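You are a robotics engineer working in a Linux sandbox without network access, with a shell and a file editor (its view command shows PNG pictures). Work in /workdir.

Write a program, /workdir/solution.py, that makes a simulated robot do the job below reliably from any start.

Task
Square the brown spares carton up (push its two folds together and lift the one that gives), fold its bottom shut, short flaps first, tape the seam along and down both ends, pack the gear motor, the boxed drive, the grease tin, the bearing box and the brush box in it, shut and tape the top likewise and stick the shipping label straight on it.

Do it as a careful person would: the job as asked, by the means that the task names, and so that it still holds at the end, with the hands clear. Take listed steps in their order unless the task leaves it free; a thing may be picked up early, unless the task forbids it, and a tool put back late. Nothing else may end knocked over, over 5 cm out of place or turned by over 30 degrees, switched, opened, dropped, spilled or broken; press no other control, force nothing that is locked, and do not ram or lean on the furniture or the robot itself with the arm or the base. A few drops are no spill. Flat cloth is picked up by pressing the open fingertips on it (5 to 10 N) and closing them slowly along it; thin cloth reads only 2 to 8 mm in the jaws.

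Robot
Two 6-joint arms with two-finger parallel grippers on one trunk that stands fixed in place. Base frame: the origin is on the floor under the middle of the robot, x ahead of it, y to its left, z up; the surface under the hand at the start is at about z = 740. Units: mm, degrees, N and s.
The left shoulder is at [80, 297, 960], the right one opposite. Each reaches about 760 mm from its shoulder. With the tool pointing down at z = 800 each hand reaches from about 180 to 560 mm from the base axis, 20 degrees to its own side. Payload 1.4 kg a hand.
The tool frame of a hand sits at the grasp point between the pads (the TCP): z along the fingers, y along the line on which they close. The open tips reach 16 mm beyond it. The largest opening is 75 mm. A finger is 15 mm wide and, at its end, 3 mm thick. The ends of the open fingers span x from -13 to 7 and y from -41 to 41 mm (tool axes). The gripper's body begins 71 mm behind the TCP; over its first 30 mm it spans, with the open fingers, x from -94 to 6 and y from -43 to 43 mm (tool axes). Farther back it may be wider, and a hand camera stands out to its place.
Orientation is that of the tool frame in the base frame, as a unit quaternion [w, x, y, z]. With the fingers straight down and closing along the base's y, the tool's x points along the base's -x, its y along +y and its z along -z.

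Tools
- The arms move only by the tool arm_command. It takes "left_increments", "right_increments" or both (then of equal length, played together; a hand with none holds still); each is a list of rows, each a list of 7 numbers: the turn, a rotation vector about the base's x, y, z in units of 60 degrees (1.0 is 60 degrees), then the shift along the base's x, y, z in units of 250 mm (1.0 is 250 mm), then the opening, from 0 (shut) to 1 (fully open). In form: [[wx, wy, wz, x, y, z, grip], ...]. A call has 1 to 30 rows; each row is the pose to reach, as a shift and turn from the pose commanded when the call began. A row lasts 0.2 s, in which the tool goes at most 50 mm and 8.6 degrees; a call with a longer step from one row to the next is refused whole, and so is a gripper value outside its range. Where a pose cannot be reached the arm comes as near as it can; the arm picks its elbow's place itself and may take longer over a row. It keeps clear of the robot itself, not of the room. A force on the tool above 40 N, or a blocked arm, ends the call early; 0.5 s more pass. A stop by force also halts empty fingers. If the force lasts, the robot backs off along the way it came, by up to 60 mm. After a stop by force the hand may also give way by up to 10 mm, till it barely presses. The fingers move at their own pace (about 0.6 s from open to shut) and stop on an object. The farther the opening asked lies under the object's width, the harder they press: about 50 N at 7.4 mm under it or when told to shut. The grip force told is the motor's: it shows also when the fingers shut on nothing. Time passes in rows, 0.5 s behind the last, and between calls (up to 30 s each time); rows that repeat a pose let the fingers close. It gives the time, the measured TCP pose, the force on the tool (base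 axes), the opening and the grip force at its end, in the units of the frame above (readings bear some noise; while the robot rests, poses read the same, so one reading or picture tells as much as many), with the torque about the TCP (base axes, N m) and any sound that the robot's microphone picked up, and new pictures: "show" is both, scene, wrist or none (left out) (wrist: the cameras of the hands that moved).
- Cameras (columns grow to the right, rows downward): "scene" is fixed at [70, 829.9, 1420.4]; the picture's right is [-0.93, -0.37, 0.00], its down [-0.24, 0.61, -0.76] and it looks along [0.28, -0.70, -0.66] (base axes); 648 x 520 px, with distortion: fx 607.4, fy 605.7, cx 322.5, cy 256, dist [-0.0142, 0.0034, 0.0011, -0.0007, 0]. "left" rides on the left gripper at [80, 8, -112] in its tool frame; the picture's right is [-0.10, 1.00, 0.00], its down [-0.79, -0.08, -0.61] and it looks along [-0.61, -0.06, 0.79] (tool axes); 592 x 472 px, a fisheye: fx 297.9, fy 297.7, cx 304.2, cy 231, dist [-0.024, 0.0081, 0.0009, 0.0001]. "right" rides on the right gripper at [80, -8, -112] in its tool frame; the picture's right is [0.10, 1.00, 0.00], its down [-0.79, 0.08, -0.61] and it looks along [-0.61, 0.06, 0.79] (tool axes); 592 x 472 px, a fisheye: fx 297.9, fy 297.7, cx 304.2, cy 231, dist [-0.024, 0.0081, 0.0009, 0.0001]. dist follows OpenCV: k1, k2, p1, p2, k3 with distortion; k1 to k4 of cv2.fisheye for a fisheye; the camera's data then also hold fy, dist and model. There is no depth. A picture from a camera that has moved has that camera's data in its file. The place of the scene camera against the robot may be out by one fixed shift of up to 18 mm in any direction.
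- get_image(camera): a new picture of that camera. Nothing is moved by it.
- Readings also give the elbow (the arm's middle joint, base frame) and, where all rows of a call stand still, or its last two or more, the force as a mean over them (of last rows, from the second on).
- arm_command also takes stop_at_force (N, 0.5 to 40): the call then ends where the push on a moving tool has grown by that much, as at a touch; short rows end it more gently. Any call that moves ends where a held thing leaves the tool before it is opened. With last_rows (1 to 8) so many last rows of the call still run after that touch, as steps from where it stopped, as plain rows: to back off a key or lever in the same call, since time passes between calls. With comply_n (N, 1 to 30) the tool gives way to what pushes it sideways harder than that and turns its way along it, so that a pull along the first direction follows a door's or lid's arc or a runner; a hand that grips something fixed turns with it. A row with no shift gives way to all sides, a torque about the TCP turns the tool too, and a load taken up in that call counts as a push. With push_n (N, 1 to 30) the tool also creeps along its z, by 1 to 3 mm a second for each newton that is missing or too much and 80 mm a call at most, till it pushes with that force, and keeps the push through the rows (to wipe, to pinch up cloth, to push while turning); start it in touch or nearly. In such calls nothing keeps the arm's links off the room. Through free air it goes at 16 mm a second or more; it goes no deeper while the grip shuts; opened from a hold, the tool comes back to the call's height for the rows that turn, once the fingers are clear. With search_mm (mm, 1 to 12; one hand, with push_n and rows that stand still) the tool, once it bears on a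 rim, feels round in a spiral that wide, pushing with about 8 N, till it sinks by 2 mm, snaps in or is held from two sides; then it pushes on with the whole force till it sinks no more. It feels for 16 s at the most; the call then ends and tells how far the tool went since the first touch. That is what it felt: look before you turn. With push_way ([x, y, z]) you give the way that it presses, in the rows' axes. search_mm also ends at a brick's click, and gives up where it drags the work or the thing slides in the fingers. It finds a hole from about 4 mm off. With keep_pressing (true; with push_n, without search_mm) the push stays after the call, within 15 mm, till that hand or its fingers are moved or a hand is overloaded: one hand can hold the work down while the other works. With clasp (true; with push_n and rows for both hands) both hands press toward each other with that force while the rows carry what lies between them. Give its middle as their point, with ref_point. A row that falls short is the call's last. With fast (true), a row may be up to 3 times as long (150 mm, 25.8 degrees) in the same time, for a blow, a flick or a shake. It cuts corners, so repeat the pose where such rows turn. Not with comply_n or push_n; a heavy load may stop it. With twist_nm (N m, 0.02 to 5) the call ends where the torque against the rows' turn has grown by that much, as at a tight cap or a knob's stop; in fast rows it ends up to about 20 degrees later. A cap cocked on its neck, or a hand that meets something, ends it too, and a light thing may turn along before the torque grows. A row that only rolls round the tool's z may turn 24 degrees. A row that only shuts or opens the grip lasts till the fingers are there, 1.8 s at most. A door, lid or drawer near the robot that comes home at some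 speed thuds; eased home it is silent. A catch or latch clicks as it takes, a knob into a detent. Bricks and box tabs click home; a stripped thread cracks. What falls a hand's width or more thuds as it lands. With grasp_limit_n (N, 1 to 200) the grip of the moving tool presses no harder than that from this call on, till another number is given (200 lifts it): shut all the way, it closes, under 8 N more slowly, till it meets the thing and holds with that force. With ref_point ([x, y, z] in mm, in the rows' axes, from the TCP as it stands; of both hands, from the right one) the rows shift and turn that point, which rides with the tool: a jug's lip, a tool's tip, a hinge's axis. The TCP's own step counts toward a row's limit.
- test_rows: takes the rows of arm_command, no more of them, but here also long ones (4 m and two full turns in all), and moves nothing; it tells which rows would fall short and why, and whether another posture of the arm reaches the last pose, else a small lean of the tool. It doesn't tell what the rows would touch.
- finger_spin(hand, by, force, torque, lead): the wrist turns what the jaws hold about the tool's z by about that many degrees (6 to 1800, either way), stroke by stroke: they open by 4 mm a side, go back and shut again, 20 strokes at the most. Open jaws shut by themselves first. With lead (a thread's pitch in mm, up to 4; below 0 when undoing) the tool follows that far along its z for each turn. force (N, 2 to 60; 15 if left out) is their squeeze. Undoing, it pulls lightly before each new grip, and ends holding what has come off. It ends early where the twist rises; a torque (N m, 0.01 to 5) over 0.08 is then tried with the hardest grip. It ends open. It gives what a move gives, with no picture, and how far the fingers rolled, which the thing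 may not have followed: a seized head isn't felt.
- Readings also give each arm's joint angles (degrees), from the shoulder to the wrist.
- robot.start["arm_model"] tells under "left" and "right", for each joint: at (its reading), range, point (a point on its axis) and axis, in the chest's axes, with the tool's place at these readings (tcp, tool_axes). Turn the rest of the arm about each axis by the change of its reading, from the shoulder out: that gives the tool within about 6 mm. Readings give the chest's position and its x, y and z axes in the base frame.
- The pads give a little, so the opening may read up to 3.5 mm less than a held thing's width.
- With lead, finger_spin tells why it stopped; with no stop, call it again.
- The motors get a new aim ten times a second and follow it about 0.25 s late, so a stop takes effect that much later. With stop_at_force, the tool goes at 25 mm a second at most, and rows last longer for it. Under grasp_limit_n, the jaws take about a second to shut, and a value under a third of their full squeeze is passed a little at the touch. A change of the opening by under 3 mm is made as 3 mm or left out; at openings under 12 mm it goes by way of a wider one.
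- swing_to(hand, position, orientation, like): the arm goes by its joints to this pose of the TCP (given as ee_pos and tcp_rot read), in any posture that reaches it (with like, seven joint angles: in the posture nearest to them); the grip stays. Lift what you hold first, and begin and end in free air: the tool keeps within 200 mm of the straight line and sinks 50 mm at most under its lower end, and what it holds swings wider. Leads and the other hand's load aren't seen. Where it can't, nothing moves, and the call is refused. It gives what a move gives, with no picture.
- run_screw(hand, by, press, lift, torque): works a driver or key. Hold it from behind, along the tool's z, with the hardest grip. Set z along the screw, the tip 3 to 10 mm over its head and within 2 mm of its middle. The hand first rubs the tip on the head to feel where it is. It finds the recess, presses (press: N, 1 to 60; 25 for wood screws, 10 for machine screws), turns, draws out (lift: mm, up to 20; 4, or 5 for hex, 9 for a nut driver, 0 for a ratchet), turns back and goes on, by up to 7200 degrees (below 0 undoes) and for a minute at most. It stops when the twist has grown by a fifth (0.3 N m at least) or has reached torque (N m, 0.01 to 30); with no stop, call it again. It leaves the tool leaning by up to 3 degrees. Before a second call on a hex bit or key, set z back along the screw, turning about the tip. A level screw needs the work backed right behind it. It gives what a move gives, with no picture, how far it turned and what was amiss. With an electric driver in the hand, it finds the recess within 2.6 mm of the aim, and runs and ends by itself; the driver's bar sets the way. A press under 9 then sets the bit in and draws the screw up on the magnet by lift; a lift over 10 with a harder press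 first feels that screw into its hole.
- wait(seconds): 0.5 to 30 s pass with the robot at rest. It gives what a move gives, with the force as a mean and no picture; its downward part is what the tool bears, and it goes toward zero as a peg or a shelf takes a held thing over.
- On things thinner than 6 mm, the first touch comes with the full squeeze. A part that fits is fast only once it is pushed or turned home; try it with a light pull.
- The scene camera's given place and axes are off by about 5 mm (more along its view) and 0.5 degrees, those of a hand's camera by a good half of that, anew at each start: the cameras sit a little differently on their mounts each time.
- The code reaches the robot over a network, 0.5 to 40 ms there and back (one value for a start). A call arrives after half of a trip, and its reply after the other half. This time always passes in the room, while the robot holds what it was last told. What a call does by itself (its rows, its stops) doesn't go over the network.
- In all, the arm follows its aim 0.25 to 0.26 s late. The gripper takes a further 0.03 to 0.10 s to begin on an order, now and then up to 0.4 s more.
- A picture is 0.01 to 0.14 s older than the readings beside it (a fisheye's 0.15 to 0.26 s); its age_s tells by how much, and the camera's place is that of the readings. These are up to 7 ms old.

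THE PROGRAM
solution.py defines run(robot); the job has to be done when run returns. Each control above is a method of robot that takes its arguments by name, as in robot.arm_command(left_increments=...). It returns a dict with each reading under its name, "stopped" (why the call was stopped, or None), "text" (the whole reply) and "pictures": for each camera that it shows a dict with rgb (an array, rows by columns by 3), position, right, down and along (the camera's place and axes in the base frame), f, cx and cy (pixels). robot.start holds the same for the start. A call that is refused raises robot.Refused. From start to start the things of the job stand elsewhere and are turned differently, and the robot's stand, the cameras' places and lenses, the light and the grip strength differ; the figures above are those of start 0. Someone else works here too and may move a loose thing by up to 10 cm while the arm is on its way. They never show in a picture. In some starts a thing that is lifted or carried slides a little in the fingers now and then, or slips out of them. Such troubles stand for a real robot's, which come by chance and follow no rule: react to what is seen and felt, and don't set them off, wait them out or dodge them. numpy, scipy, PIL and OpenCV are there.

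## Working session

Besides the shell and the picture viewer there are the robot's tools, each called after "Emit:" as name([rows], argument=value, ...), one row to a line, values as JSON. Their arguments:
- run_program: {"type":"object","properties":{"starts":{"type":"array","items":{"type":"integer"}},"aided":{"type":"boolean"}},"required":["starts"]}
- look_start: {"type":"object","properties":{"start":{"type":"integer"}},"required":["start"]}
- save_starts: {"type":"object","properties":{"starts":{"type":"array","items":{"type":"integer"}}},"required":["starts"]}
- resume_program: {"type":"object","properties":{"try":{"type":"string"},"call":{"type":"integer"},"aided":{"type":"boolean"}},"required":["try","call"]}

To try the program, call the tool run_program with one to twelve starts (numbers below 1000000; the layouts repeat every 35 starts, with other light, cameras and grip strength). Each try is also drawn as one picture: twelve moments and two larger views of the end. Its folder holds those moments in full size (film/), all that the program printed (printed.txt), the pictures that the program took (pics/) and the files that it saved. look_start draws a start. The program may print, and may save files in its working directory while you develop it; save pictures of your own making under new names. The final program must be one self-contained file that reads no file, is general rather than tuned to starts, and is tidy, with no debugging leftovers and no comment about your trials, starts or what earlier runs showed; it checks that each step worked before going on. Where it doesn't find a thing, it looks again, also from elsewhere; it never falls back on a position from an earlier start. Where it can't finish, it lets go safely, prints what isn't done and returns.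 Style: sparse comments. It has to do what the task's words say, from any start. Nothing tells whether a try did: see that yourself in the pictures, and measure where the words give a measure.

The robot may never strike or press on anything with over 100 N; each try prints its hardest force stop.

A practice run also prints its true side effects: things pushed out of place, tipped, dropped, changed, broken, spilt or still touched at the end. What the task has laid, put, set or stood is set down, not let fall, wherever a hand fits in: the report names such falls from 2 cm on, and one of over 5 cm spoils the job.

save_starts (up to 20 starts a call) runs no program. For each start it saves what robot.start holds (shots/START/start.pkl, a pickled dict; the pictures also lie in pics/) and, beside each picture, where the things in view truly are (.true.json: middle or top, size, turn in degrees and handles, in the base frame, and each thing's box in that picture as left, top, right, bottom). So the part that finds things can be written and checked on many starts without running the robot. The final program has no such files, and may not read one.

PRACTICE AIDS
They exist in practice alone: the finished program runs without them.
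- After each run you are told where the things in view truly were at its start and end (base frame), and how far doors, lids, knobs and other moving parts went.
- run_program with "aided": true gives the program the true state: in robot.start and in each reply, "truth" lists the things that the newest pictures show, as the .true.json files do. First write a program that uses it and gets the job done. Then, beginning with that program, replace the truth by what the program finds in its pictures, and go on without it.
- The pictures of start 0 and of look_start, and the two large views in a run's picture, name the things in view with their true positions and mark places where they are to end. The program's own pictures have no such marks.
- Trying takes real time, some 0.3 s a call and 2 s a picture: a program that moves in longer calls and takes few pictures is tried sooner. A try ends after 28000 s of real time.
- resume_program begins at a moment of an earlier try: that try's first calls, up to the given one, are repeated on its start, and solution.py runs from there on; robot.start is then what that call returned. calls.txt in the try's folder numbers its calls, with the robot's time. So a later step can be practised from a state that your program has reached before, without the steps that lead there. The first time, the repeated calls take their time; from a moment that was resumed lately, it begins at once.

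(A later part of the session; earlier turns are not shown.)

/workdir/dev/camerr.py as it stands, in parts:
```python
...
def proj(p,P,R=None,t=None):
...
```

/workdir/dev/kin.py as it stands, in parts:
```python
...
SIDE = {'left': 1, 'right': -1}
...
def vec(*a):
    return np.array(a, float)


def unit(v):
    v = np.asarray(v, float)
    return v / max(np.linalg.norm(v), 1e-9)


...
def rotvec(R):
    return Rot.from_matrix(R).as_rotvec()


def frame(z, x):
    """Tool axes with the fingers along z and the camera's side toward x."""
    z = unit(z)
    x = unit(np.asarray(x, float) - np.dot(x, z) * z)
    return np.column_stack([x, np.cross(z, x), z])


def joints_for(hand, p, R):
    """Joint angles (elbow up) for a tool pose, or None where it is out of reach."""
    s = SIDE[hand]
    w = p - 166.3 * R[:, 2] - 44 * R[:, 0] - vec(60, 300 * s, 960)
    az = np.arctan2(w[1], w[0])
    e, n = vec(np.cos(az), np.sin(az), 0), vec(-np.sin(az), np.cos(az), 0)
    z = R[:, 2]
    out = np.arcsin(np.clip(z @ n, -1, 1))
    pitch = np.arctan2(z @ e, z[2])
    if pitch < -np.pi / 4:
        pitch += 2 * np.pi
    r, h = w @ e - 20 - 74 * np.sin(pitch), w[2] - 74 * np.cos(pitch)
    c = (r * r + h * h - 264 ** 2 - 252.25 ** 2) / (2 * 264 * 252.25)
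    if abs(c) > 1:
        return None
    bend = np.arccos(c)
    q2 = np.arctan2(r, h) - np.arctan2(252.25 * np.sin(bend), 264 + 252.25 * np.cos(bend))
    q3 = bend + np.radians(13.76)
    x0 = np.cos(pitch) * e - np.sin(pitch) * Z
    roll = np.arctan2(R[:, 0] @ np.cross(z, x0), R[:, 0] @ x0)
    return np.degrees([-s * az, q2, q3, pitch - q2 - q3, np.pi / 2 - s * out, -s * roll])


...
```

```bash
cd /workdir && sed -i 's|np.pi / 2 - s \* out|np.pi / 2 + s * out|' dev/kin.py && cat > dev/lib0.py <<'E'

import pickle, time, json
import cv2

HANDS = ('left', 'right')


class Bot:
    def __init__(self, robot):
        self.r = robot
        self.last = robot.start
        self.cmd = {h: self.pose(h) for h in HANDS}
        self.grip = {h: min(1.0, self.last[h + '_opening'] / 75) for h in HANDS}
        self.st = dict(robot.start)
        self.n = 0
        self.log = []

    def pose(self, h):
        d = getattr(self, 'st', self.last)
        q = d[h + '_tcp_rot']
        return np.array(d[h + '_ee_pos'], float), Rot.from_quat([*q[1:], q[0]]).as_matrix()

    def force(self, h):
        return np.array(self.st[h + '_contact_force'])

    def take(self, rep):
        self.last = rep
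        self.st.update(rep)
        self.n += 1
        return rep

    def move(self, left=None, right=None, speed=150, turn=35, show='none', hold=0, **kw):
        """left/right: lists of (p, R, grip), equally long."""
        paths = {h: w for h, w in (('left', left), ('right', right)) if w}
        cur = {h: (*self.cmd[h], self.grip[h]) for h in paths}
        rows = {h: [] for h in paths}
        for i in range(max(len(w) for w in paths.values())):
            nxt = {}
            for h, w in paths.items():
                t = w[min(i, len(w) - 1)]
                nxt[h] = tuple(c if v is None else v for c, v in zip(cur[h], tuple(t) + (None,) * (3 - len(t))))
            n = max(max(np.linalg.norm(nxt[h][0] - cur[h][0]) / (speed * .2), np.degrees(np.linalg.norm(rotvec(nxt[h][1] @ cur[h][1].T))) / (turn * .2)) for h in paths)
            n = max(1, int(np.ceil(n - 1e-6)))
            for h in paths:
                w = rotvec(nxt[h][1] @ cur[h][1].T)
                for k in range(1, n + 1):
                    f = k / n
                    rows[h].append((cur[h][0] + f * (nxt[h][0] - cur[h][0]), Rot.from_rotvec(f * w).as_matrix() @ cur[h][1], nxt[h][2]))
            cur = nxt
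        for h in rows:
            rows[h] += [rows[h][-1]] * hold
        N = len(next(iter(rows.values())))
        i = 0
        while i < N:
            j = min(N, i + (24 if N - i > 24 else 30))
            args = {}
            for h in rows:
                p0, R0 = self.cmd[h]
                args[h + '_increments'] = [[*(rotvec(R @ R0.T) / np.radians(60)), *((p - p0) / 250), float(g)] for p, R, g in rows[h][i:j]]
                args[h + '_increments'] = [[float(v) for v in r] for r in args[h + '_increments']]
            if j == N and show != 'none':
                args['show'] = show
            rep = self.take(self.r.arm_command(**args, **kw))
            for h in rows:
                self.cmd[h] = rows[h][j - 1][:2]
                self.grip[h] = rows[h][j - 1][2]
            if rep['stopped']:
                print('STOPPED', rep['stopped'])
                for h in rows:
                    self.cmd[h] = self.pose(h)
                return rep
            i = j
        return rep

    def tell(self, tag='', hands=HANDS):
        for h in hands:
            p, R = self.pose(h)
            print('[%d] %s t=%.1f %s p=%s dp=%s dr=%s F=%s T=%s open=%.1f ff=%.0f q=%s' % (self.n, tag, self.st['time_s'], h[0], np.round(p, 1), np.round(p - self.cmd[h][0], 1),
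                  np.round(np.degrees(rotvec(R @ self.cmd[h][1].T)), 1), self.force(h), self.st[h + '_ft_torque'], self.st[h + '_opening'], self.st[h + '_finger_force'],
                  [round(v) for k, v in enumerate(self.st[h + '_joint angles']) if k != 2]))

    def snap(self, cam, tag=''):
        rep = self.take(self.r.get_image(camera=cam))
        self.log.append((self.n, tag, cam, dict(self.st)))
        return rep['pictures'][cam]

    def truth(self):
        t = self.st.get('truth')
        if isinstance(t, dict):
            t = t.get('things', t)
        return {x['name'].replace('brown spares ', ''): x for x in t}

    def save(self):
        pickle.dump(self.log, open('log.pkl', 'wb'))


def down(az, tilt=0):
    """Fingers down, leaning so that the tips point tilt degrees toward azimuth az; camera on the far side from az."""
    e = vec(np.cos(np.radians(az)), np.sin(np.radians(az)), 0)
    t = np.radians(tilt)
    return frame(np.sin(t) * e - np.cos(t) * Z, -np.cos(t) * e - np.sin(t) * Z)


def cam_at(hand, c, target, up):
    """Tool pose which puts the hand camera at c, looking at target."""
    s = SIDE[hand]
    A = np.array([[-0.10 * s, 1, 0], [-0.79, -0.08 * s, -0.61], [-0.61, -0.06 * s, 0.79]]).T
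    A = Rot.from_matrix(A).as_matrix()
    z = unit(np.asarray(target, float) - c)
    d = unit(np.asarray(up, float) - np.dot(up, z) * z)
    R = np.column_stack([np.cross(d, z), d, z]) @ A.T
    return c - R @ vec(80, 8 * s, -112), R

E
cat > dev/e1.py <<'E'
def run(robot):
    import os
    print(os.getcwd(), [k for k in robot.start], [m for m in dir(robot) if not m.startswith('_')])
    b = Bot(robot)
    print(robot.start.get('truth'))
    b.tell()
    t0=time.time()
    b.move(left=[(vec(300,250,1000), down(0,0), 1)], right=[(vec(330,-300,900), down(0,0), 1)])
    print(b.last['text']); b.tell(); print(time.time()-t0)
    b.snap('right'); print(b.last['text']); print(b.last.keys()); print(time.time()-t0)
    b.move(right=[(vec(430,-290,860), down(0,0), 1)]); b.tell(); b.snap('right')
    b.move(right=[(vec(480,-290,850), down(0,-15), 1)]); b.tell(); b.snap('right')
    b.move(right=[(vec(480,-290,870), down(60,0), 1)]); b.tell(); b.snap('right')
    b.move(right=[(vec(480,-290,870), down(-60,0), 1)]); b.tell(); b.snap('right')
    b.move(right=[(vec(400,-200,950), down(0,0), 1)])
    b.move(right=[(vec(600,-50,1020), down(20,70), 1)]); b.tell(); b.snap('right')
    b.move(right=[(vec(640,0,1000), down(25,85), 1)]); b.tell(); b.snap('right')
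    b.move(right=[(vec(400,-200,950), down(0,0), 1)])
    b.move(left=[(vec(500,300,900), down(0,0), 1)]); b.tell(); b.snap('left')
    b.move(left=[(vec(430,300,850), down(0,60), 1)]); b.tell(); b.snap('left')
    b.snap('scene')
    print(time.time()-t0)
    b.save()
E
cat > dev/mk.sh <<'E'
#!/bin/bash
cd /workdir/dev; cat kin.py lib0.py "$@" > ../solution.py; python3 -m py_compile ../solution.py
E
chmod +x dev/mk.sh; dev/mk.sh e1.py
```

```text
(no output)
```

Emit:
run_program(starts=[20], aided=true)

```text
start 20: the program ran to its end; ended at 26 s after 21 calls; force stops 0; side effects: none; picture: runs/004_start20/film.png
truly, at the start (base frame, mm): brown spares carton middle [435.0, 80.0, 742.0], turned -90.0 degrees; gear motor middle [335.0, -447.0, 760.0], turned -76.0 degrees; brown spares carton inside top [390.0, 80.0, 823.0], turned -90.0 degrees; boxed drive middle [480.0, 402.0, 756.0], turned -178.0 degrees; grease tin middle [577.0, -440.0, 760.0], turned 135.0 degrees; bearing box middle [293.0, 429.0, 754.0], turned -146.0 degrees; brush box middle [391.0, 398.0, 751.0], turned -76.0 degrees; shipping label middle [555.0, 295.0, 815.0], turned -90.0 degrees; brown spares carton back bottom flap middle [344.0, -80.0, 751.0], turned to 0.0 degrees (shut 90.0, open 0.0); brown spares carton front bottom flap middle [344.0, 80.0, 742.0], turned to 0.0 degrees (shut 90.0, open 0.0); brown spares carton back wall middle [435.0, -80.0, 751.0], turned to 178.0 degrees (shut 90.0, open 0.0); brown spares carton left bottom flap middle [348.0, 115.0, 748.0], turned to 0.0 degrees (shut 90.0, open 0.0); brown spares carton left wall middle [435.0, 115.0, 748.0], turned to 2.0 degrees (shut 90.0, open 0.0); brown spares carton back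 top flap middle [526.0, -80.0, 751.0], turned to 0.0 degrees (shut 90.0, open 0.0); brown spares carton front top flap middle [526.0, 80.0, 742.0], turned to 0.0 degrees (shut 90.0, open 0.0); brown spares carton left top flap middle [522.0, 115.0, 748.0], turned to 0.0 degrees (shut 90.0, open 0.0)
truly, at the end (base frame, mm): brown spares carton middle [435.0, 80.0, 742.0], turned -90.0 degrees; gear motor middle [335.0, -447.0, 760.0], turned -76.0 degrees; brown spares carton inside top [390.0, 80.0, 823.0], turned -90.0 degrees; boxed drive middle [480.0, 402.0, 756.0], turned -178.0 degrees; grease tin middle [577.0, -440.0, 760.0], turned 135.0 degrees; bearing box middle [293.0, 429.0, 754.0], turned -146.0 degrees; brush box middle [391.0, 398.0, 751.0], turned -76.0 degrees; shipping label middle [555.0, 295.0, 815.0], turned -90.0 degrees; label feeder middle [581.0, 295.0, 777.0], turned -90.0 degrees; brown spares carton left wall middle [435.0, 115.0, 748.0], turned to 2.0 degrees (shut 90.0, open 0.0); brown spares carton left bottom flap middle [348.0, 115.0, 748.0], turned to 0.0 degrees (shut 90.0, open 0.0); brown spares carton left top flap middle [522.0, 115.0, 748.0], turned to 0.0 degrees (shut 90.0, open 0.0); red tape gun middle [459.0, -296.0, 769.0], turned 10.0 degrees; brown spares carton back bottom flap middle [344.0, -80.0, 751.0], turned to 0.0 degrees (shut 90.0, open 0.0); brown spares carton back wall middle [435.0, -80.0, 751.0], turned to 178.0 degrees (shut 90.0, open 0.0); brown spares carton front bottom flap middle [344.0, 80.0, 742.0], turned to 0.0 degrees (shut 90.0, open 0.0)
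truly, parts that move: brown spares carton back bottom flap turns from 90 (shut) to 0 (open) degrees: 0 at the start, 0 to 0 on the way, 0 at the end; brown spares carton front bottom flap turns from 90 (shut) to 0 (open) degrees: 0 at the start, 0 to 0 on the way, 0 at the end; brown spares carton back wall turns from 90 (shut) to 0 (open) degrees: 178 at the start, 178 to 178 on the way, 178 at the end; brown spares carton left bottom flap turns from 90 (shut) to 0 (open) degrees: 0 at the start, 0 to 0 on the way, 0 at the end; brown spares carton left wall turns from 90 (shut) to 0 (open) degrees: 2 at the start, 2 to 2 on the way, 2 at the end; brown spares carton back top flap turns from 90 (shut) to 0 (open) degrees: 0 at the start, 0 to 0 on the way, 0 at the end; brown spares carton front top flap turns from 90 (shut) to 0 (open) degrees: 0 at the start, 0 to 0 on the way, 0 at the end; brown spares carton left top flap turns from 90 (shut) to 0 (open) degrees: 0 at the start, 0 to 0 on the way, 0 at the end
0.05, 0.02, -0.02] open=74.9 ff=0 q=[10, 4, 96, 80, 90, 10]
[3]  t=4.3 r p=[ 430.6 -293.2  864.4] dp=[ 0.6 -3.2  4.4] dr=[-0.2 -0.2  0.1] F=[-3.1 -1.2 -1.6] T=[0.02, 0.0, 0.0] open=74.9 ff=0 q=[1, 35, 85, 60, 90, 1]
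[5]  t=5.5 l p=[ 301.1  249.5 1001. ] dp=[ 1.1 -0.5  1. ] dr=[-0.5 -0.3 -0. ] F=[ 0.  -0.4 -0.7] T=[-0.03, 0.05, -0.03] open=74.9 ff=0 q=[10, 4, 96, 80, 90, 10]
[5]  t=5.5 r p=[ 472.4 -292.4  853.6] dp=[-7.6 -2.4  3.6] dr=[-0.2 -2.8 -0.1] F=[ 1.1 -0.1 -0.1] T=[0.0, 0.01, 0.01] open=74.9 ff=0 q=[1, 62, 42, 88, 90, 1]
[7]  t=7.8 l p=[ 301.1  249.4 1001. ] dp=[ 1.1 -0.6  1. ] dr=[-0.2 -0.3 -0. ] F=[-0.4  0.  -0.4] T=[-0.01, -0.01, 0.01] open=74.9 ff=0 q=[10, 4, 96, 80, 90, 10]
[7]  t=7.8 r p=[ 471.3 -291.1  869.5] dp=[-8.7 -1.1 -0.5] dr=[ 2.3 -0.9 -0.1] F=[4.1 0.5 0. ] T=[-0.02, 0.05, 0.0] open=74.9 ff=0 q=[5, 39, 78, 62, 88, -54]
[9]  t=12.1 l p=[ 301.1  249.4 1001. ] dp=[ 1.1 -0.6  1. ] dr=[-0.2 -0.3 -0. ] F=[-0.1  0.6  0.1] T=[0.0, 0.0, -0.01] open=74.9 ff=0 q=[10, 4, 96, 80, 90, 10]
[9]  t=12.1 r p=[ 471.3 -288.1  869.8] dp=[-8.7  1.9 -0.2] dr=[-2.1 -0.9  0.5] F=[ 2.1 -0.7 -0.3] T=[0.01, 0.0, -0.03] open=74.9 ff=0 q=[-3, 38, 78, 63, 92, 57]
[12]  t=17.2 l p=[ 301.1  249.4 1001. ] dp=[ 1.1 -0.6  1. ] dr=[-0.2 -0.3 -0. ] F=[-0.7 -0.6  0. ] T=[-0.01, -0.01, 0.02] open=74.9 ff=0 q=[10, 4, 96, 80, 90, 10]
[12]  t=17.2 r p=[ 592.2  -53.  1025.6] dp=[-7.8 -3.   5.6] dr=[ 1.3 -2.7 -0.6] F=[2.3 1.  1.3] T=[0.0, 0.0, 0.0] open=74.9 ff=0 q=[27, 24, 94, -11, 97, 2]
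[14]  t=18.4 l p=[ 301.1  249.5 1001. ] dp=[ 1.1 -0.5  1. ] dr=[-0.2 -0.3 -0. ] F=[ 0.2 -0.1 -0.3] T=[0.02, -0.03, 0.0] open=74.9 ff=0 q=[10, 4, 96, 80, 90, 10]
[14]  t=18.4 r p=[ 6.2970e+02 -9.0000e-01  1.0005e+03] dp=[-10.3  -0.9   0.5] dr=[ 1.1 -2.2 -0.2] F=[-0.6 -0.2  1.6] T=[-0.03, 0.02, -0.03] open=74.9 ff=0 q=[29, 38, 93, -38, 94, 0]
[17]  t=23.7 l p=[496.9 297.8 898.1] dp=[-3.1 -2.2 -1.9] dr=[-0.2  0.   0.1] F=[-4.8  0.2 -1. ] T=[-0.03, -0.06, -0.02] open=74.9 ff=0 q=[0, 52, 47, 80, 90, 0]
[17]  t=23.7 r p=[ 389.6 -201.   952.7] dp=[-10.4  -1.    2.7] dr=[-0.1 -2.7 -0. ] F=[-0.7 -0.7 -0.6] T=[-0.02, 0.01, 0.0] open=74.9 ff=0 q=[15, 23, 83, 72, 91, 15]
[19]  t=26.1 l p=[431.2 301.2 850.8] dp=[1.2 1.2 0.8] dr=[ 0.  -0.1  0.2] F=[ 0.9 -0.7 -1.1] T=[0.0, 0.01, -0.02] open=74.9 ff=0 q=[0, 7, 155, -42, 90, 0]
[19]  t=26.1 r p=[ 389.6 -200.9  952.7] dp=[-10.4  -0.9   2.7] dr=[-0.1 -2.7 -0. ] F=[-1.  -0.1  0.6] T=[0.01, -0.02, -0.01] open=74.9 ff=0 q=[15, 23, 83, 72, 91, 15]
33.351935625076294
```

```bash
cd /workdir; ls -R runs/004_start20 | head -80; cat runs/004_start20/calls.txt; head -c 6000 runs/004_start20/printed.txt | cut -c1-900
```

```text
runs/004_start20:
calls.txt
film
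film.png
log.pkl
pics
printed.txt
solution.py

runs/004_start20/film:
00_0s.png
01_5s.png
02_5s.png
03_12s.png
04_12s.png
05_17s.png
06_17s.png
07_24s.png
08_24s.png
09_26s.png
10_26s.png
11_26s.png

runs/004_start20/pics:
000_left.json
000_left.png
000_right.json
000_right.png
000_scene.json
000_scene.png
002_right.json
002_right.png
004_right.json
004_right.png
007_right.json
007_right.png
009_right.json
009_right.png
012_right.json
012_right.png
016_right.json
016_right.png
018_right.json
018_right.png
022_left.json
022_left.png
024_left.json
024_left.png
025_scene.json
025_scene.png
1 3.0 s arm_command
2 3.0 s get_image
3 4.3 s arm_command
4 4.3 s get_image
5 5.5 s arm_command
6 5.5 s get_image
7 7.8 s arm_command
8 7.8 s get_image
9 12.1 s arm_command
10 12.1 s get_image
11 14.5 s arm_command
12 17.2 s arm_command
13 17.2 s get_image
14 18.4 s arm_command
15 18.5 s get_image
16 21.6 s arm_command
17 23.7 s arm_command
18 23.8 s get_image
19 26.1 s arm_command
20 26.1 s get_image
21 26.2 s get_image
/workdir/runs/004_start20 ['stopped', 'text', 'time_s', 'left_ee_pos', 'left_tcp_rot', 'left_contact_force', 'left_ft_torque', 'left_opening', 'left_finger_force', 'left_joint angles', 'left_elbow', 'right_ee_pos', 'right_tcp_rot', 'right_contact_force', 'right_ft_torque', 'right_opening', 'right_finger_force', 'right_joint angles', 'right_elbow', 'chest position', 'chest axes', 'truth', 'pictures', 'arm_model'] ['Refused', 'start']
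[{'name': 'brown spares carton', 'centre': [435.0, 80.0, 742.0], 'size': [230.0, 101.0, 4.0], 'yaw': -90.0, 'tilt': 0, 'foot_top_z': [740.0, 743.0]}, {'name': 'gear motor', 'centre': [335.0, -447.0, 760.0], 'size': [40.0, 92.0, 40.0], 'yaw': -76.0, 'tilt': 0, 'foot_top_z': [740.0, 780.0]}, {'name': 'brown spares carton inside', 'top': [390.0, 80.0, 823.0], 'size': [218.0, 148.0], 'yaw': -90.0}, {'name': 'boxed drive', 'centre': [480.0, 402.0, 756.0], 'size': [50.0, 85.0, 32.0], 'yaw': -178.0, 'tilt': 0, 'foot_top_z': [740.0, 772.0]}, {'name': 'grease tin', 'centre': [577.0, -440.0, 760.0], 'size': [50.0, 50.0, 40.0], 'yaw': 135.0, 'tilt': 0, 'foot_top_z': [740.0, 780.0]}, {'name': 'bearing box', 'centre': [293.0, 429.0, 754.0], 'size': [42.0, 42.0, 28.0], 'yaw': -146.0, 'tilt': 0, 'foot_top_z': [740.0, 768.0]}, {'name': 'brush box', 'centre': [391.0, 398.0, 751.0], 'size': [36.0, 56.0, 2
[0]  t=0.0 l p=[273.9 578.2 954.9] dp=[0. 0. 0.] dr=[0. 0. 0.] F=[-1.1 -0.2  0.4] T=[0.01, 0.03, 0.01] open=74.9 ff=0 q=[-47, 23, 82, 74, 90, -47]
[0]  t=0.0 r p=[269.8 -34.7 954.8] dp=[0. 0. 0.] dr=[0. 0. 0.] F=[-0.6 -0.4  0.2] T=[-0.01, 0.05, 0.02] open=74.9 ff=0 q=[46, 21, 85, 74, 90, 46]
time_s: 3.0
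left_ee_pos: [300.8, 249.4, 1001.0]
left_tcp_rot: [0.002, 0.0, 1.0, -0.003]
left_contact_force: [-1.0, 0.6, -0.5]
left_ft_torque: [-0.01, -0.02, -0.01]
left_opening: 74.9
left_finger_force: 0.0
left_joint angles: [9.9, 3.6, 0.0, 96.1, 80.0, 89.7, 9.9]
left_elbow: [95.9, 293.6, 1222.9]
right_ee_pos: [329.1, -301.8, 901.6]
right_tcp_rot: [-0.002, 0.0, 1.0, -0.002]
right_contact_force: [-1.7, -0.2, 0.2]
right_ft_torque: [-0.02, 0.04, -0.04]
right_opening: 74.9
right_finger_force: 0.0
right_joint angles: [-0.2, 11.7, 0.0, 109.8, 58.7, 90.2, -0.2]
right_elbow: [133.1, -300.0, 1218.9]
left joints allow a turn about the tool's z of: [130.0, -110.0]
right joints allow a turn about the tool's z of: [120.0, -120.0]
chest position: [0.2, 0.0, 959.8]
chest axes: [[1.0, 0.0, 0.0], [0.0, 1.0, 0.0], [0.0, 0.0, 1.0]]
[1]  t=3.0 l p=[ 300.8  249.4 1001. ] dp=[ 0.8 -0.6  1. ] dr=[-0.3 -0.2 -0. ] F=[-1.   0.6 -0.5] T=[-0.01, -0.02, -0.01] open=74.9 ff=0 q=[10, 4, 96, 80, 90, 10]
[1]  t=3.0 r p=[ 329.1 -301.8  901.6] dp=[-0.9 -1.8  1.6] dr=[-0.2  0.2  0. ] F=[-1.7 -0.2  0.2] T=[-0.02, 0.04, -0.04] open=74.9 ff=0 q=[0, 12, 110, 59, 90, 0]
2.4389262199401855
taken
dict_keys(['stopped', 'text', 'taken', 'truth', 'pictures'])
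3.6987721920013428
[3]  t=4.3 l p=[ 301.   249.4 1001. ] dp=[ 1.  -0.6  1. ] dr=[-0.5 -0.3 -0. ] F=[ 0.  -0.2 -0.6] T=[-0.05, 0.02, -0.02] open=74.9 ff=0 q=[10, 4, 96, 80, 90, 10]
[3]  t=4.3 r p=[ 430.6 -293.2  864.4] dp=[ 0.6 -3.2  4.4] dr=[-0.2 -0.2  0.1] F=[-3.1 -1.2 -1.6] T=[0.02, 0.0, 0.0] open=74.9 ff=0 q=[1, 35, 85, 60, 90, 1]
[5]  t=5.5 l p=[ 301.1  249.5 1001. ] dp=[ 1.1 -0.5  1. ] dr=[-0.5 -0.3 -0. ] F=[ 0.  -0.4 -0.7] T=[-0.03, 0.05, -0.03] open=74.9 ff=0 q=[10, 4, 96, 80, 90, 10]
[5]  t=5.5 r p=[ 472.4 -292.4  853.6] dp=[-7.6 -2.4  3.6] dr=[-0.2 -2.8 -0.1] F=[ 1.1 -0.1 -0.1] T=[0.0, 0.01, 0.01] open=74.9 ff=0 q=[1, 62, 42, 88, 90, 1]
[7]  t=7.8 l p=[ 301.1  249.4 1001. ] dp=[ 1.1 -0.6  1. ] dr=[-0.2 -0.3 -0. ] F=[-0.4  0.  -0.4] T=[-0.01, -0.01, 0.01] open=74.9 ff=0 q=[10, 4, 96, 80, 90, 10]
[7]  t=7.8 r p=[ 471.3 -291.1  869.5] dp=[-8.7 -1.1 -0.5] dr=[ 2.3 -0.9 -0.1] F=[4.1 0.5 0. ] T=[-0.02, 0.05, 0.0] open=74.9 ff=0 q=[5, 39, 78, 62, 88, -54]
[9]  t=12.1 l p=[ 301.1  249.4 1001. ] dp=[ 1.1 -0.6  1. ] dr=[-0.2 -0.3 -0. ] F=[-0.1  0.6  0.1] T=[0.0, 0.0, -0.01] open=74.9 ff=0 q=[10, 4, 96, 80, 90, 10]
[9]  t=12.1 r p=[ 471.3 -288.1 
```

View /workdir/runs/004_start20/film.png

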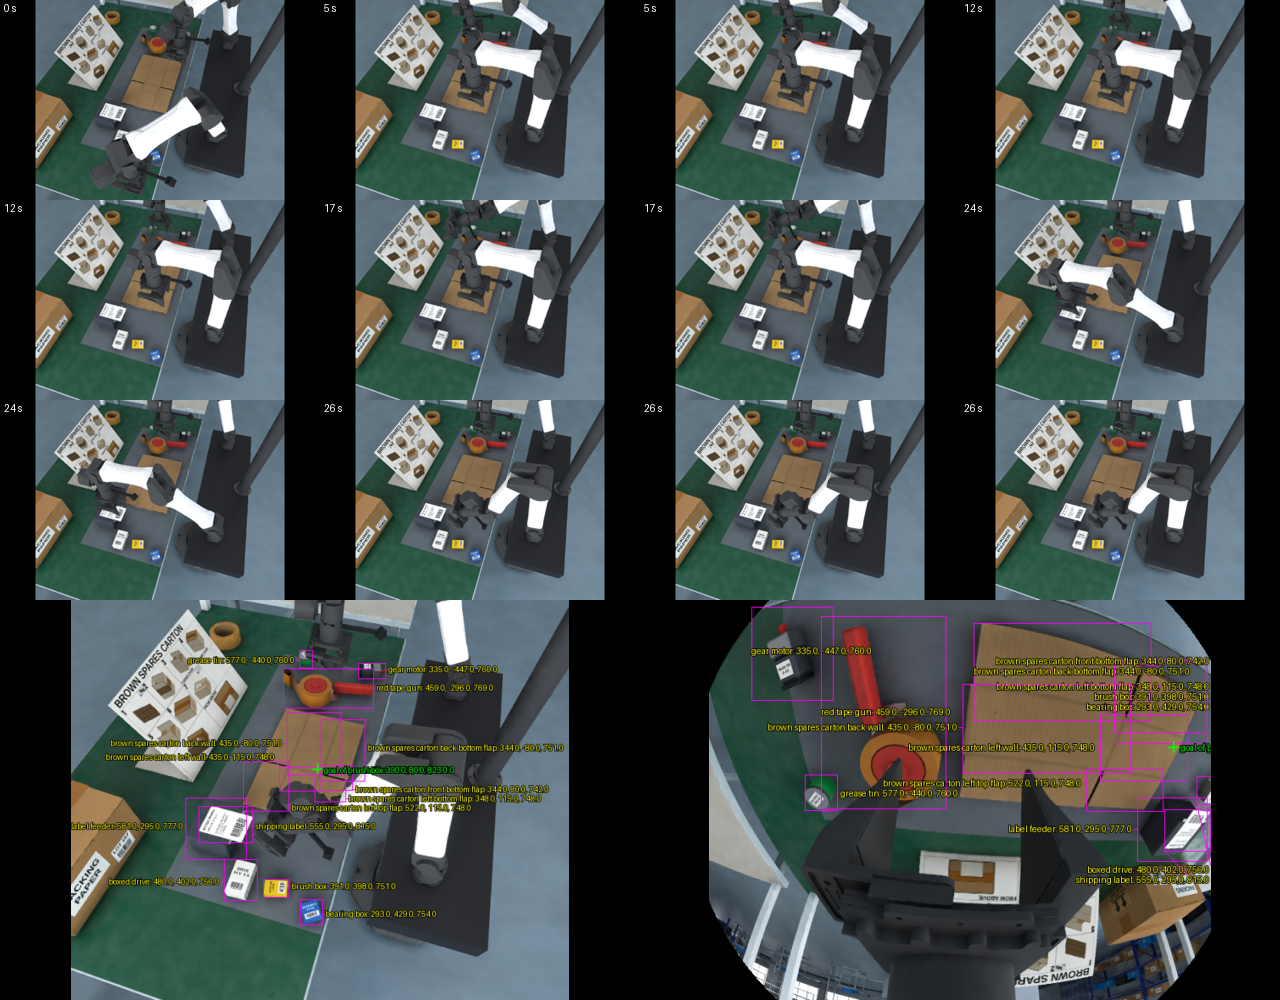

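```bash
cd /workdir; cat > dev/mont.py <<'E'
#!/usr/bin/env python3
import sys,cv2,glob,numpy as np,os
# usage: mont.py run cols scale [ids...]
run=sys.argv[1]
if run=='last': run=sorted(glob.glob('/workdir/runs/*'),key=lambda s:(int(os.path.basename(s).split('_')[0]),s))[-1]
elif not os.path.isdir(run): run=sorted(glob.glob('/workdir/runs/%s*'%run))[-1]
cols=int(sys.argv[2]); sc=float(sys.argv[3])
fs=sorted(glob.glob(run+'/pics/*.png'))
if len(sys.argv)>4:
    o=[]
    for a in sys.argv[4:]:
        if ':' in a: 
            i,j=a.split(':'); o+=fs[int(i) if i else None:int(j) if j else None]
        else: o+=[f for f in fs if os.path.basename(f).startswith(a) or os.path.basename(f)[:-4].endswith('_'+a)]
    fs=o
ims=[]
for f in fs:
    im=cv2.imread(f)
    if 'scene' not in os.path.basename(f): im=im[::-1,::-1]
    im=cv2.resize(im,(int(600*sc),int(480*sc)),interpolation=cv2.INTER_CUBIC if sc>1 else cv2.INTER_AREA)
    cv2.putText(im,os.path.basename(f)[:-4],(4,16),0,.55,(0,255,255),1)
    ims.append(im)
while len(ims)%cols: ims.append(ims[0]*0)
cv2.imwrite('/tmp/m.png',np.vstack([np.hstack(ims[i:i+cols]) for i in range(0,len(ims),cols)]))
print(run,len(fs))
E
chmod +x dev/mont.py; dev/mont.py last 2 1.5 004 007 009 012
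```

```text
/workdir/runs/004_start20 4
```

View /tmp/m.png

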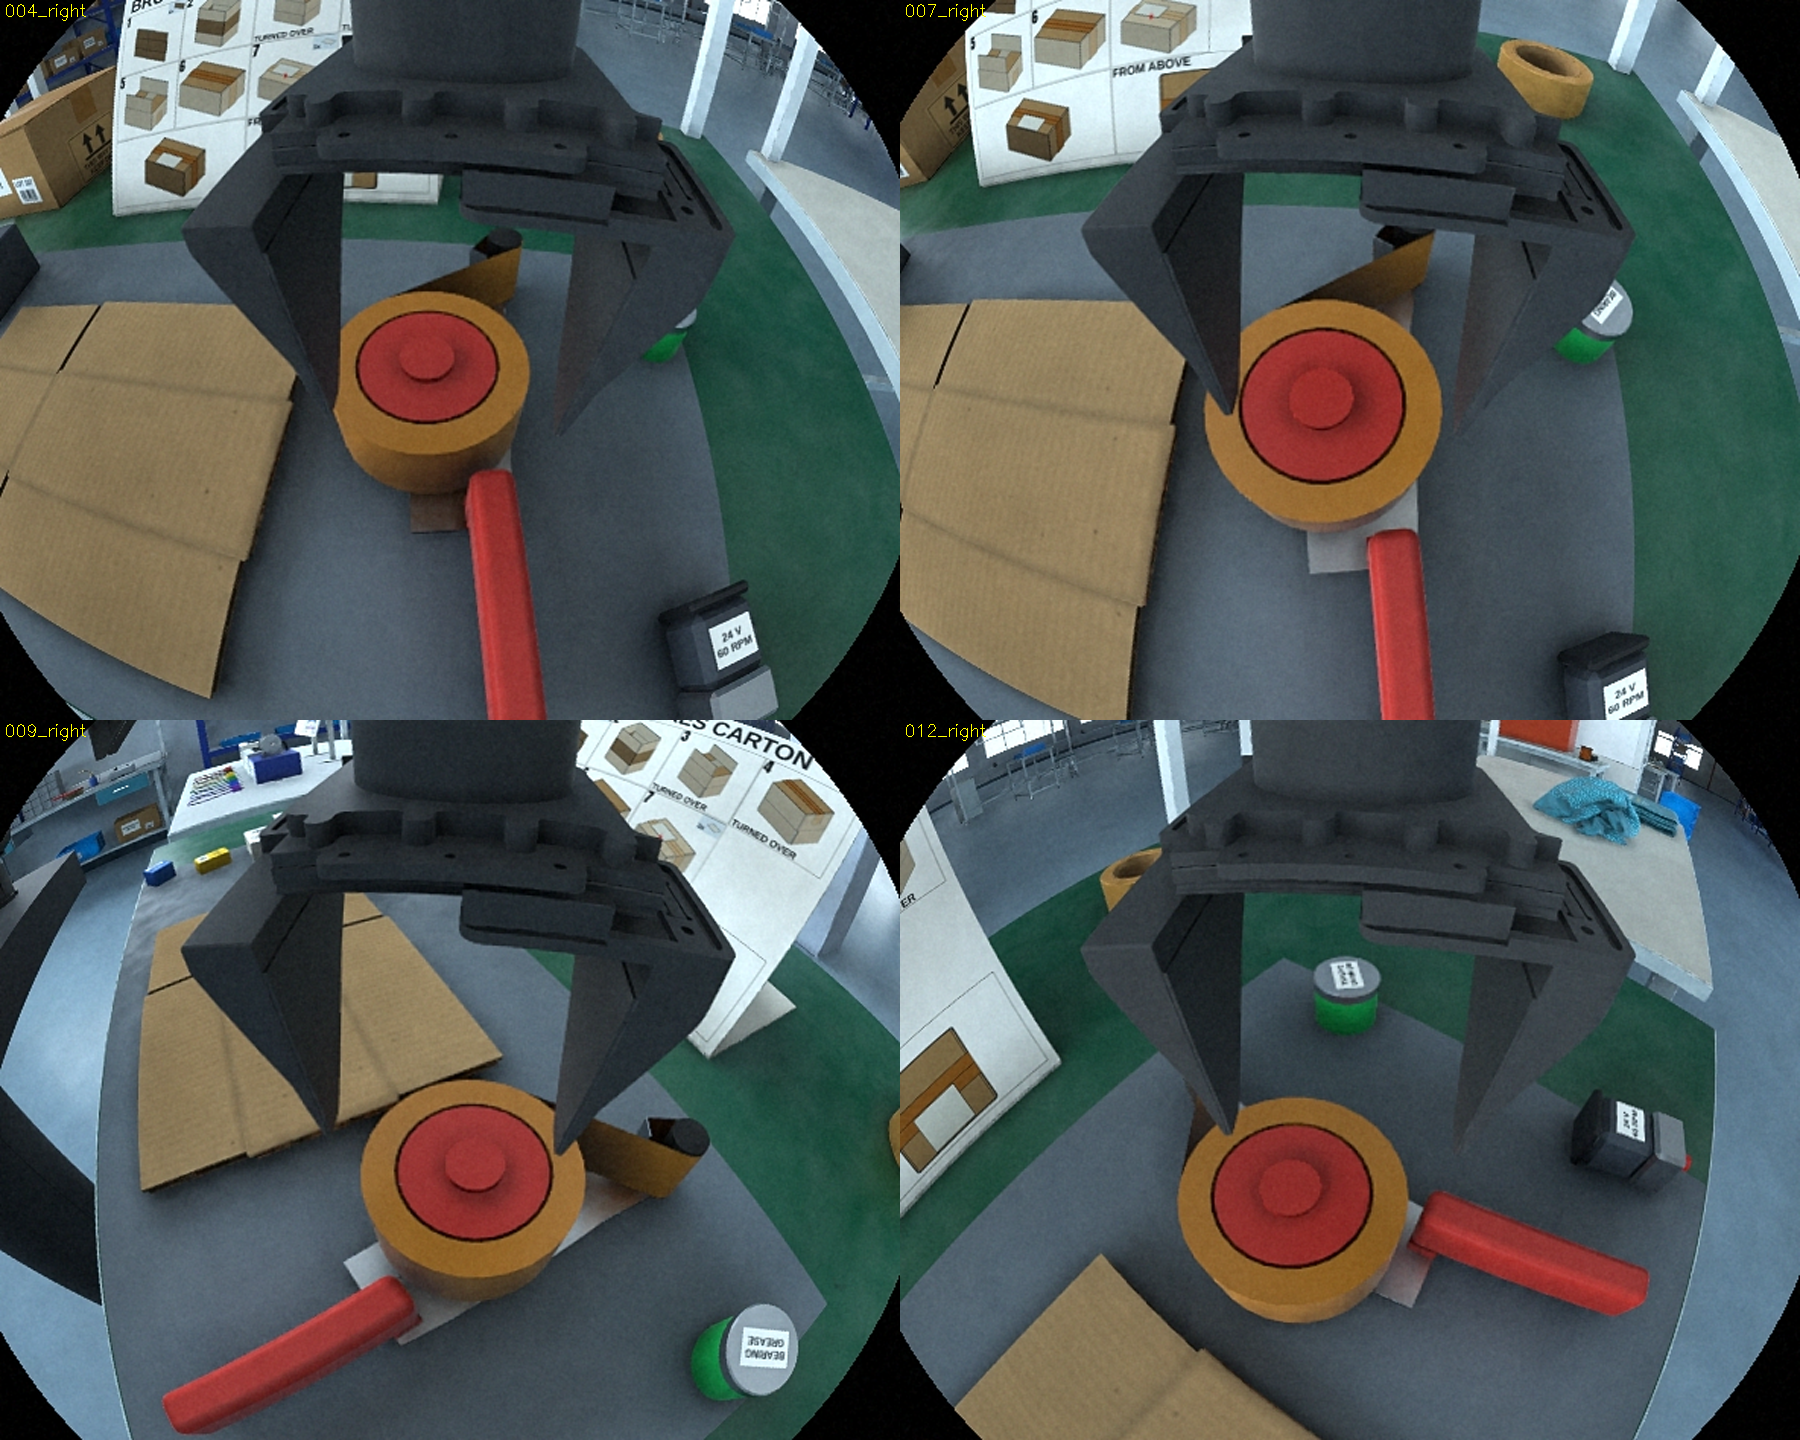

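```bash
cd /workdir; dev/mont.py last 2 1.5 016 018 022 024
```

```text
/workdir/runs/004_start20 4
```

View /tmp/m.png

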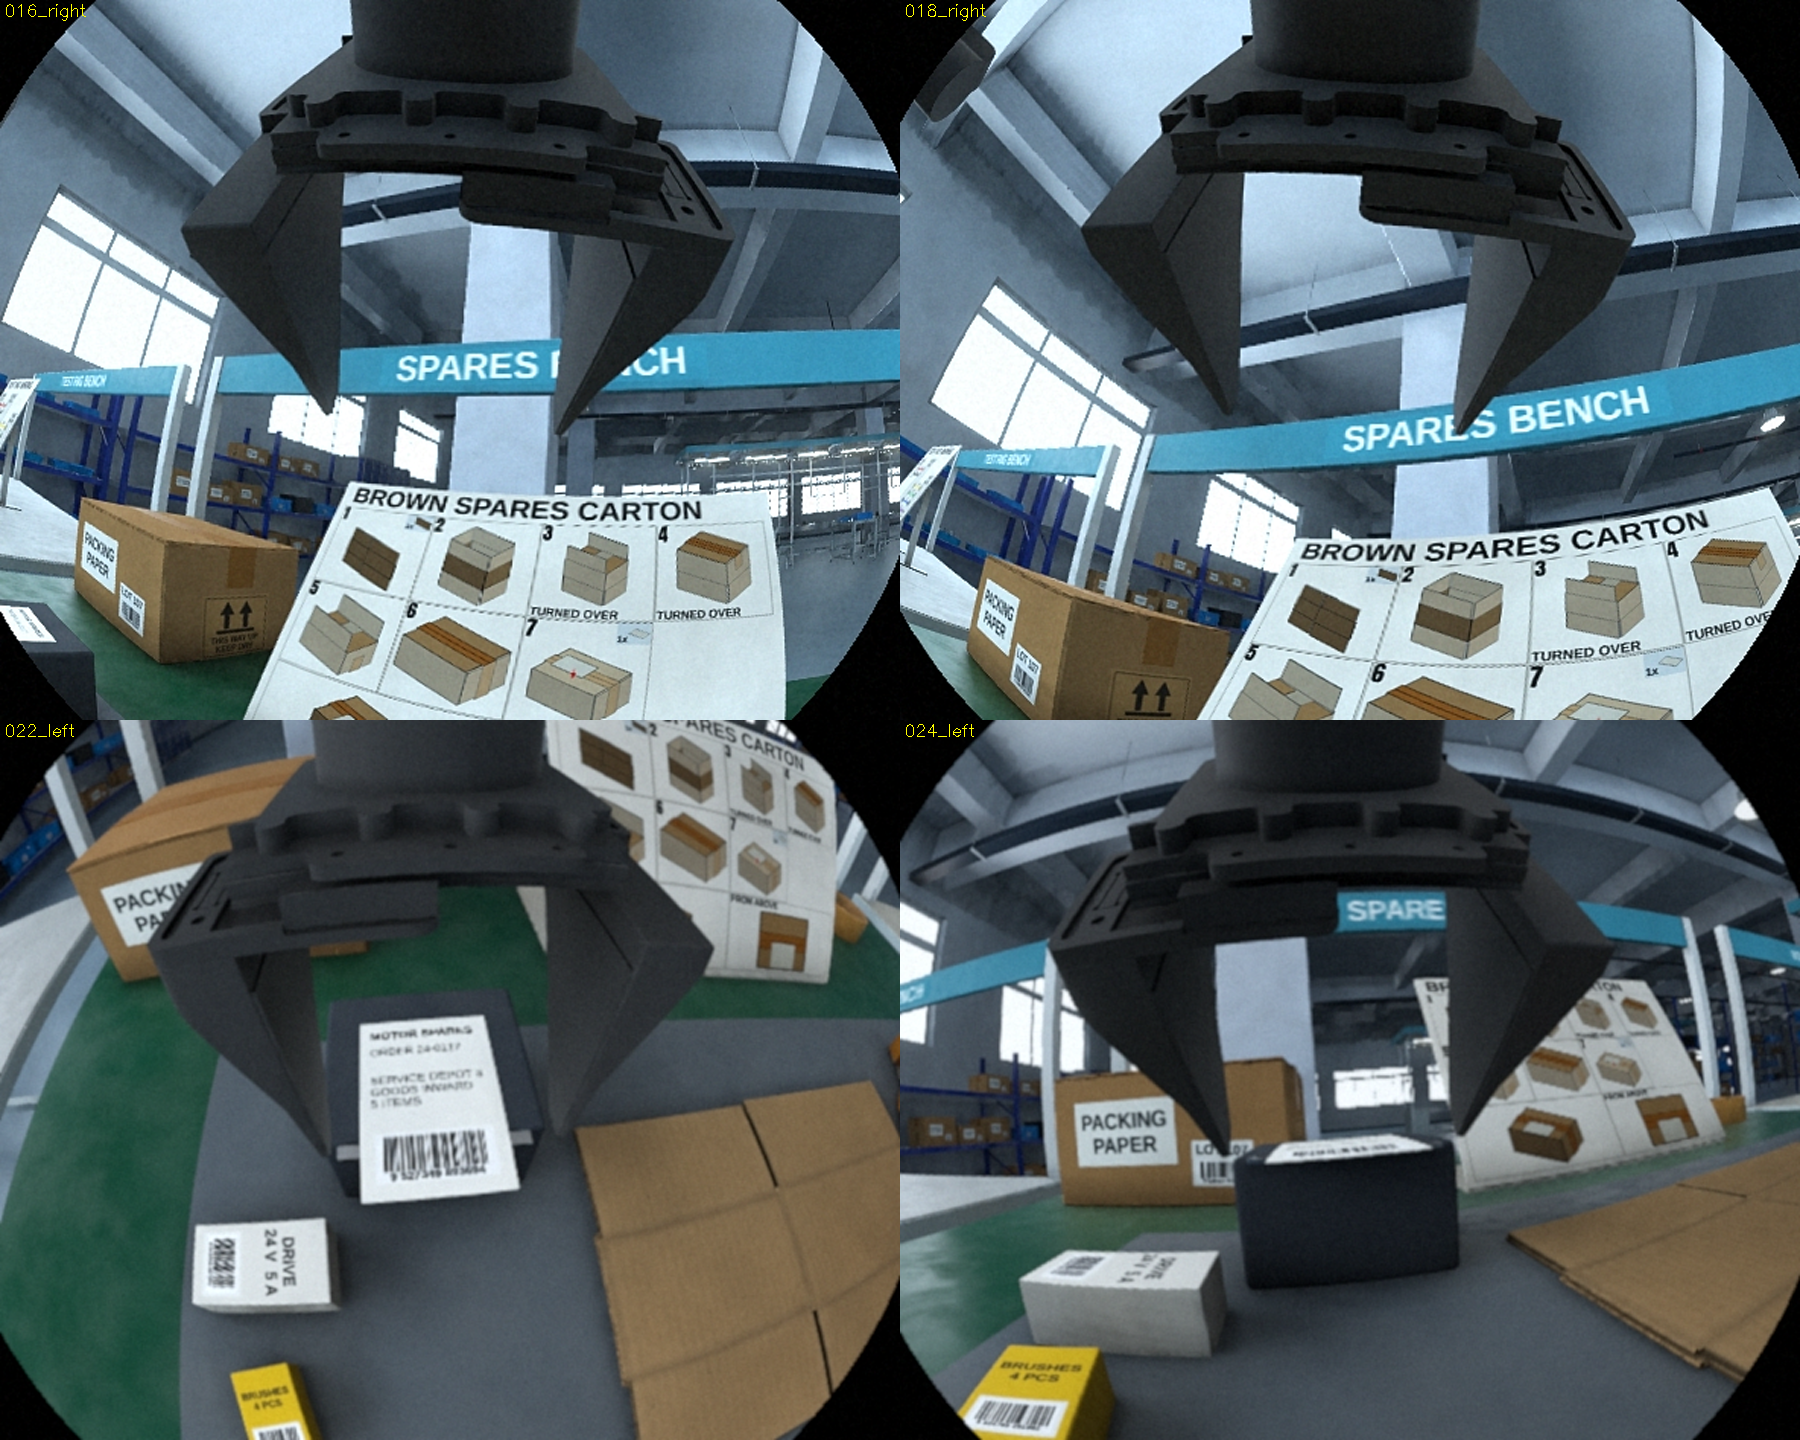

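```bash
cd /workdir; cat > dev/geo.py <<'E'
import json,cv2,numpy as np,glob,os
from camerr import proj
def load(f):
    p=json.load(open(f[:-4]+'.json')); p['rgb']=cv2.imread(f)[:,:,::-1].copy(); return p
def rays(p,uv):
    uv=np.asarray(uv,float).reshape(-1,2); R=np.array([p['right'],p['down'],p['along']]).T
    x=(uv[:,0]-p['cx'])/p['f']; y=(uv[:,1]-p['cy'])/p['fy']; k=p['dist']
    if p['model']=='fisheye':
        td=np.hypot(x,y); th=td.copy()
        for _ in range(8): th=td/(1+k[0]*th**2+k[1]*th**4+k[2]*th**6+k[3]*th**8)
        s=np.sin(th)/np.maximum(td,1e-9); d=np.c_[x*s,y*s,np.cos(th)]
    else:
        u=cv2.undistortPoints(uv.reshape(-1,1,2),np.array([[p['f'],0,p['cx']],[0,p['fy'],p['cy']],[0,0,1]]),np.array(k,float)).reshape(-1,2); d=np.c_[u,np.ones(len(u))]
    return d@R.T
def onz(p,uv,z):
    d=rays(p,uv); o=np.array(p['position']); return o+d*((z-o[2])/d[:,2])[:,None]
def warp(p,o,ex,ey,w,h,s=1.0):
    u,v=np.meshgrid(np.arange(int(w*s))/s,np.arange(int(h*s))/s)
    P=np.asarray(o,float)+u.reshape(-1,1)*np.asarray(ex,float)+v.reshape(-1,1)*np.asarray(ey,float)
    m=proj(p,P).reshape(*u.shape,2).astype(np.float32)
    return cv2.remap(p['rgb'],m[...,0],m[...,1],cv2.INTER_CUBIC)
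def top(p,z=740,x=(150,1100),y=(-700,700),s=1.0,grid=100):
    im=warp(p,(x[1],y[1],z),(0,-1,0),(-1,0,0),y[1]-y[0],x[1]-x[0],s).copy()
    if grid:
        for X in range(-(-x[0]//grid)*grid,x[1],grid):
            for Y in range(-(-y[0]//grid)*grid,y[1],grid):
                c=(int((y[1]-Y)*s),int((x[1]-X)*s)); cv2.drawMarker(im,c,(255,0,255),0,6)
            cv2.putText(im,str(X),(0,int((x[1]-X)*s)),0,.45,(255,255,0),1)
        for Y in range(-(-y[0]//grid)*grid,y[1],grid): cv2.putText(im,str(Y),(int((y[1]-Y)*s)-10,12),0,.45,(255,255,0),1)
    return im
def show(im,f='/tmp/m.png'): cv2.imwrite(f,im[:,:,::-1])
E
cd dev; python3 -c "
from geo import *
show(top(load('../shots/4/pics/000_scene.png'),x=(150,1250),y=(-800,850)))
"
```

```text
(no output)
```

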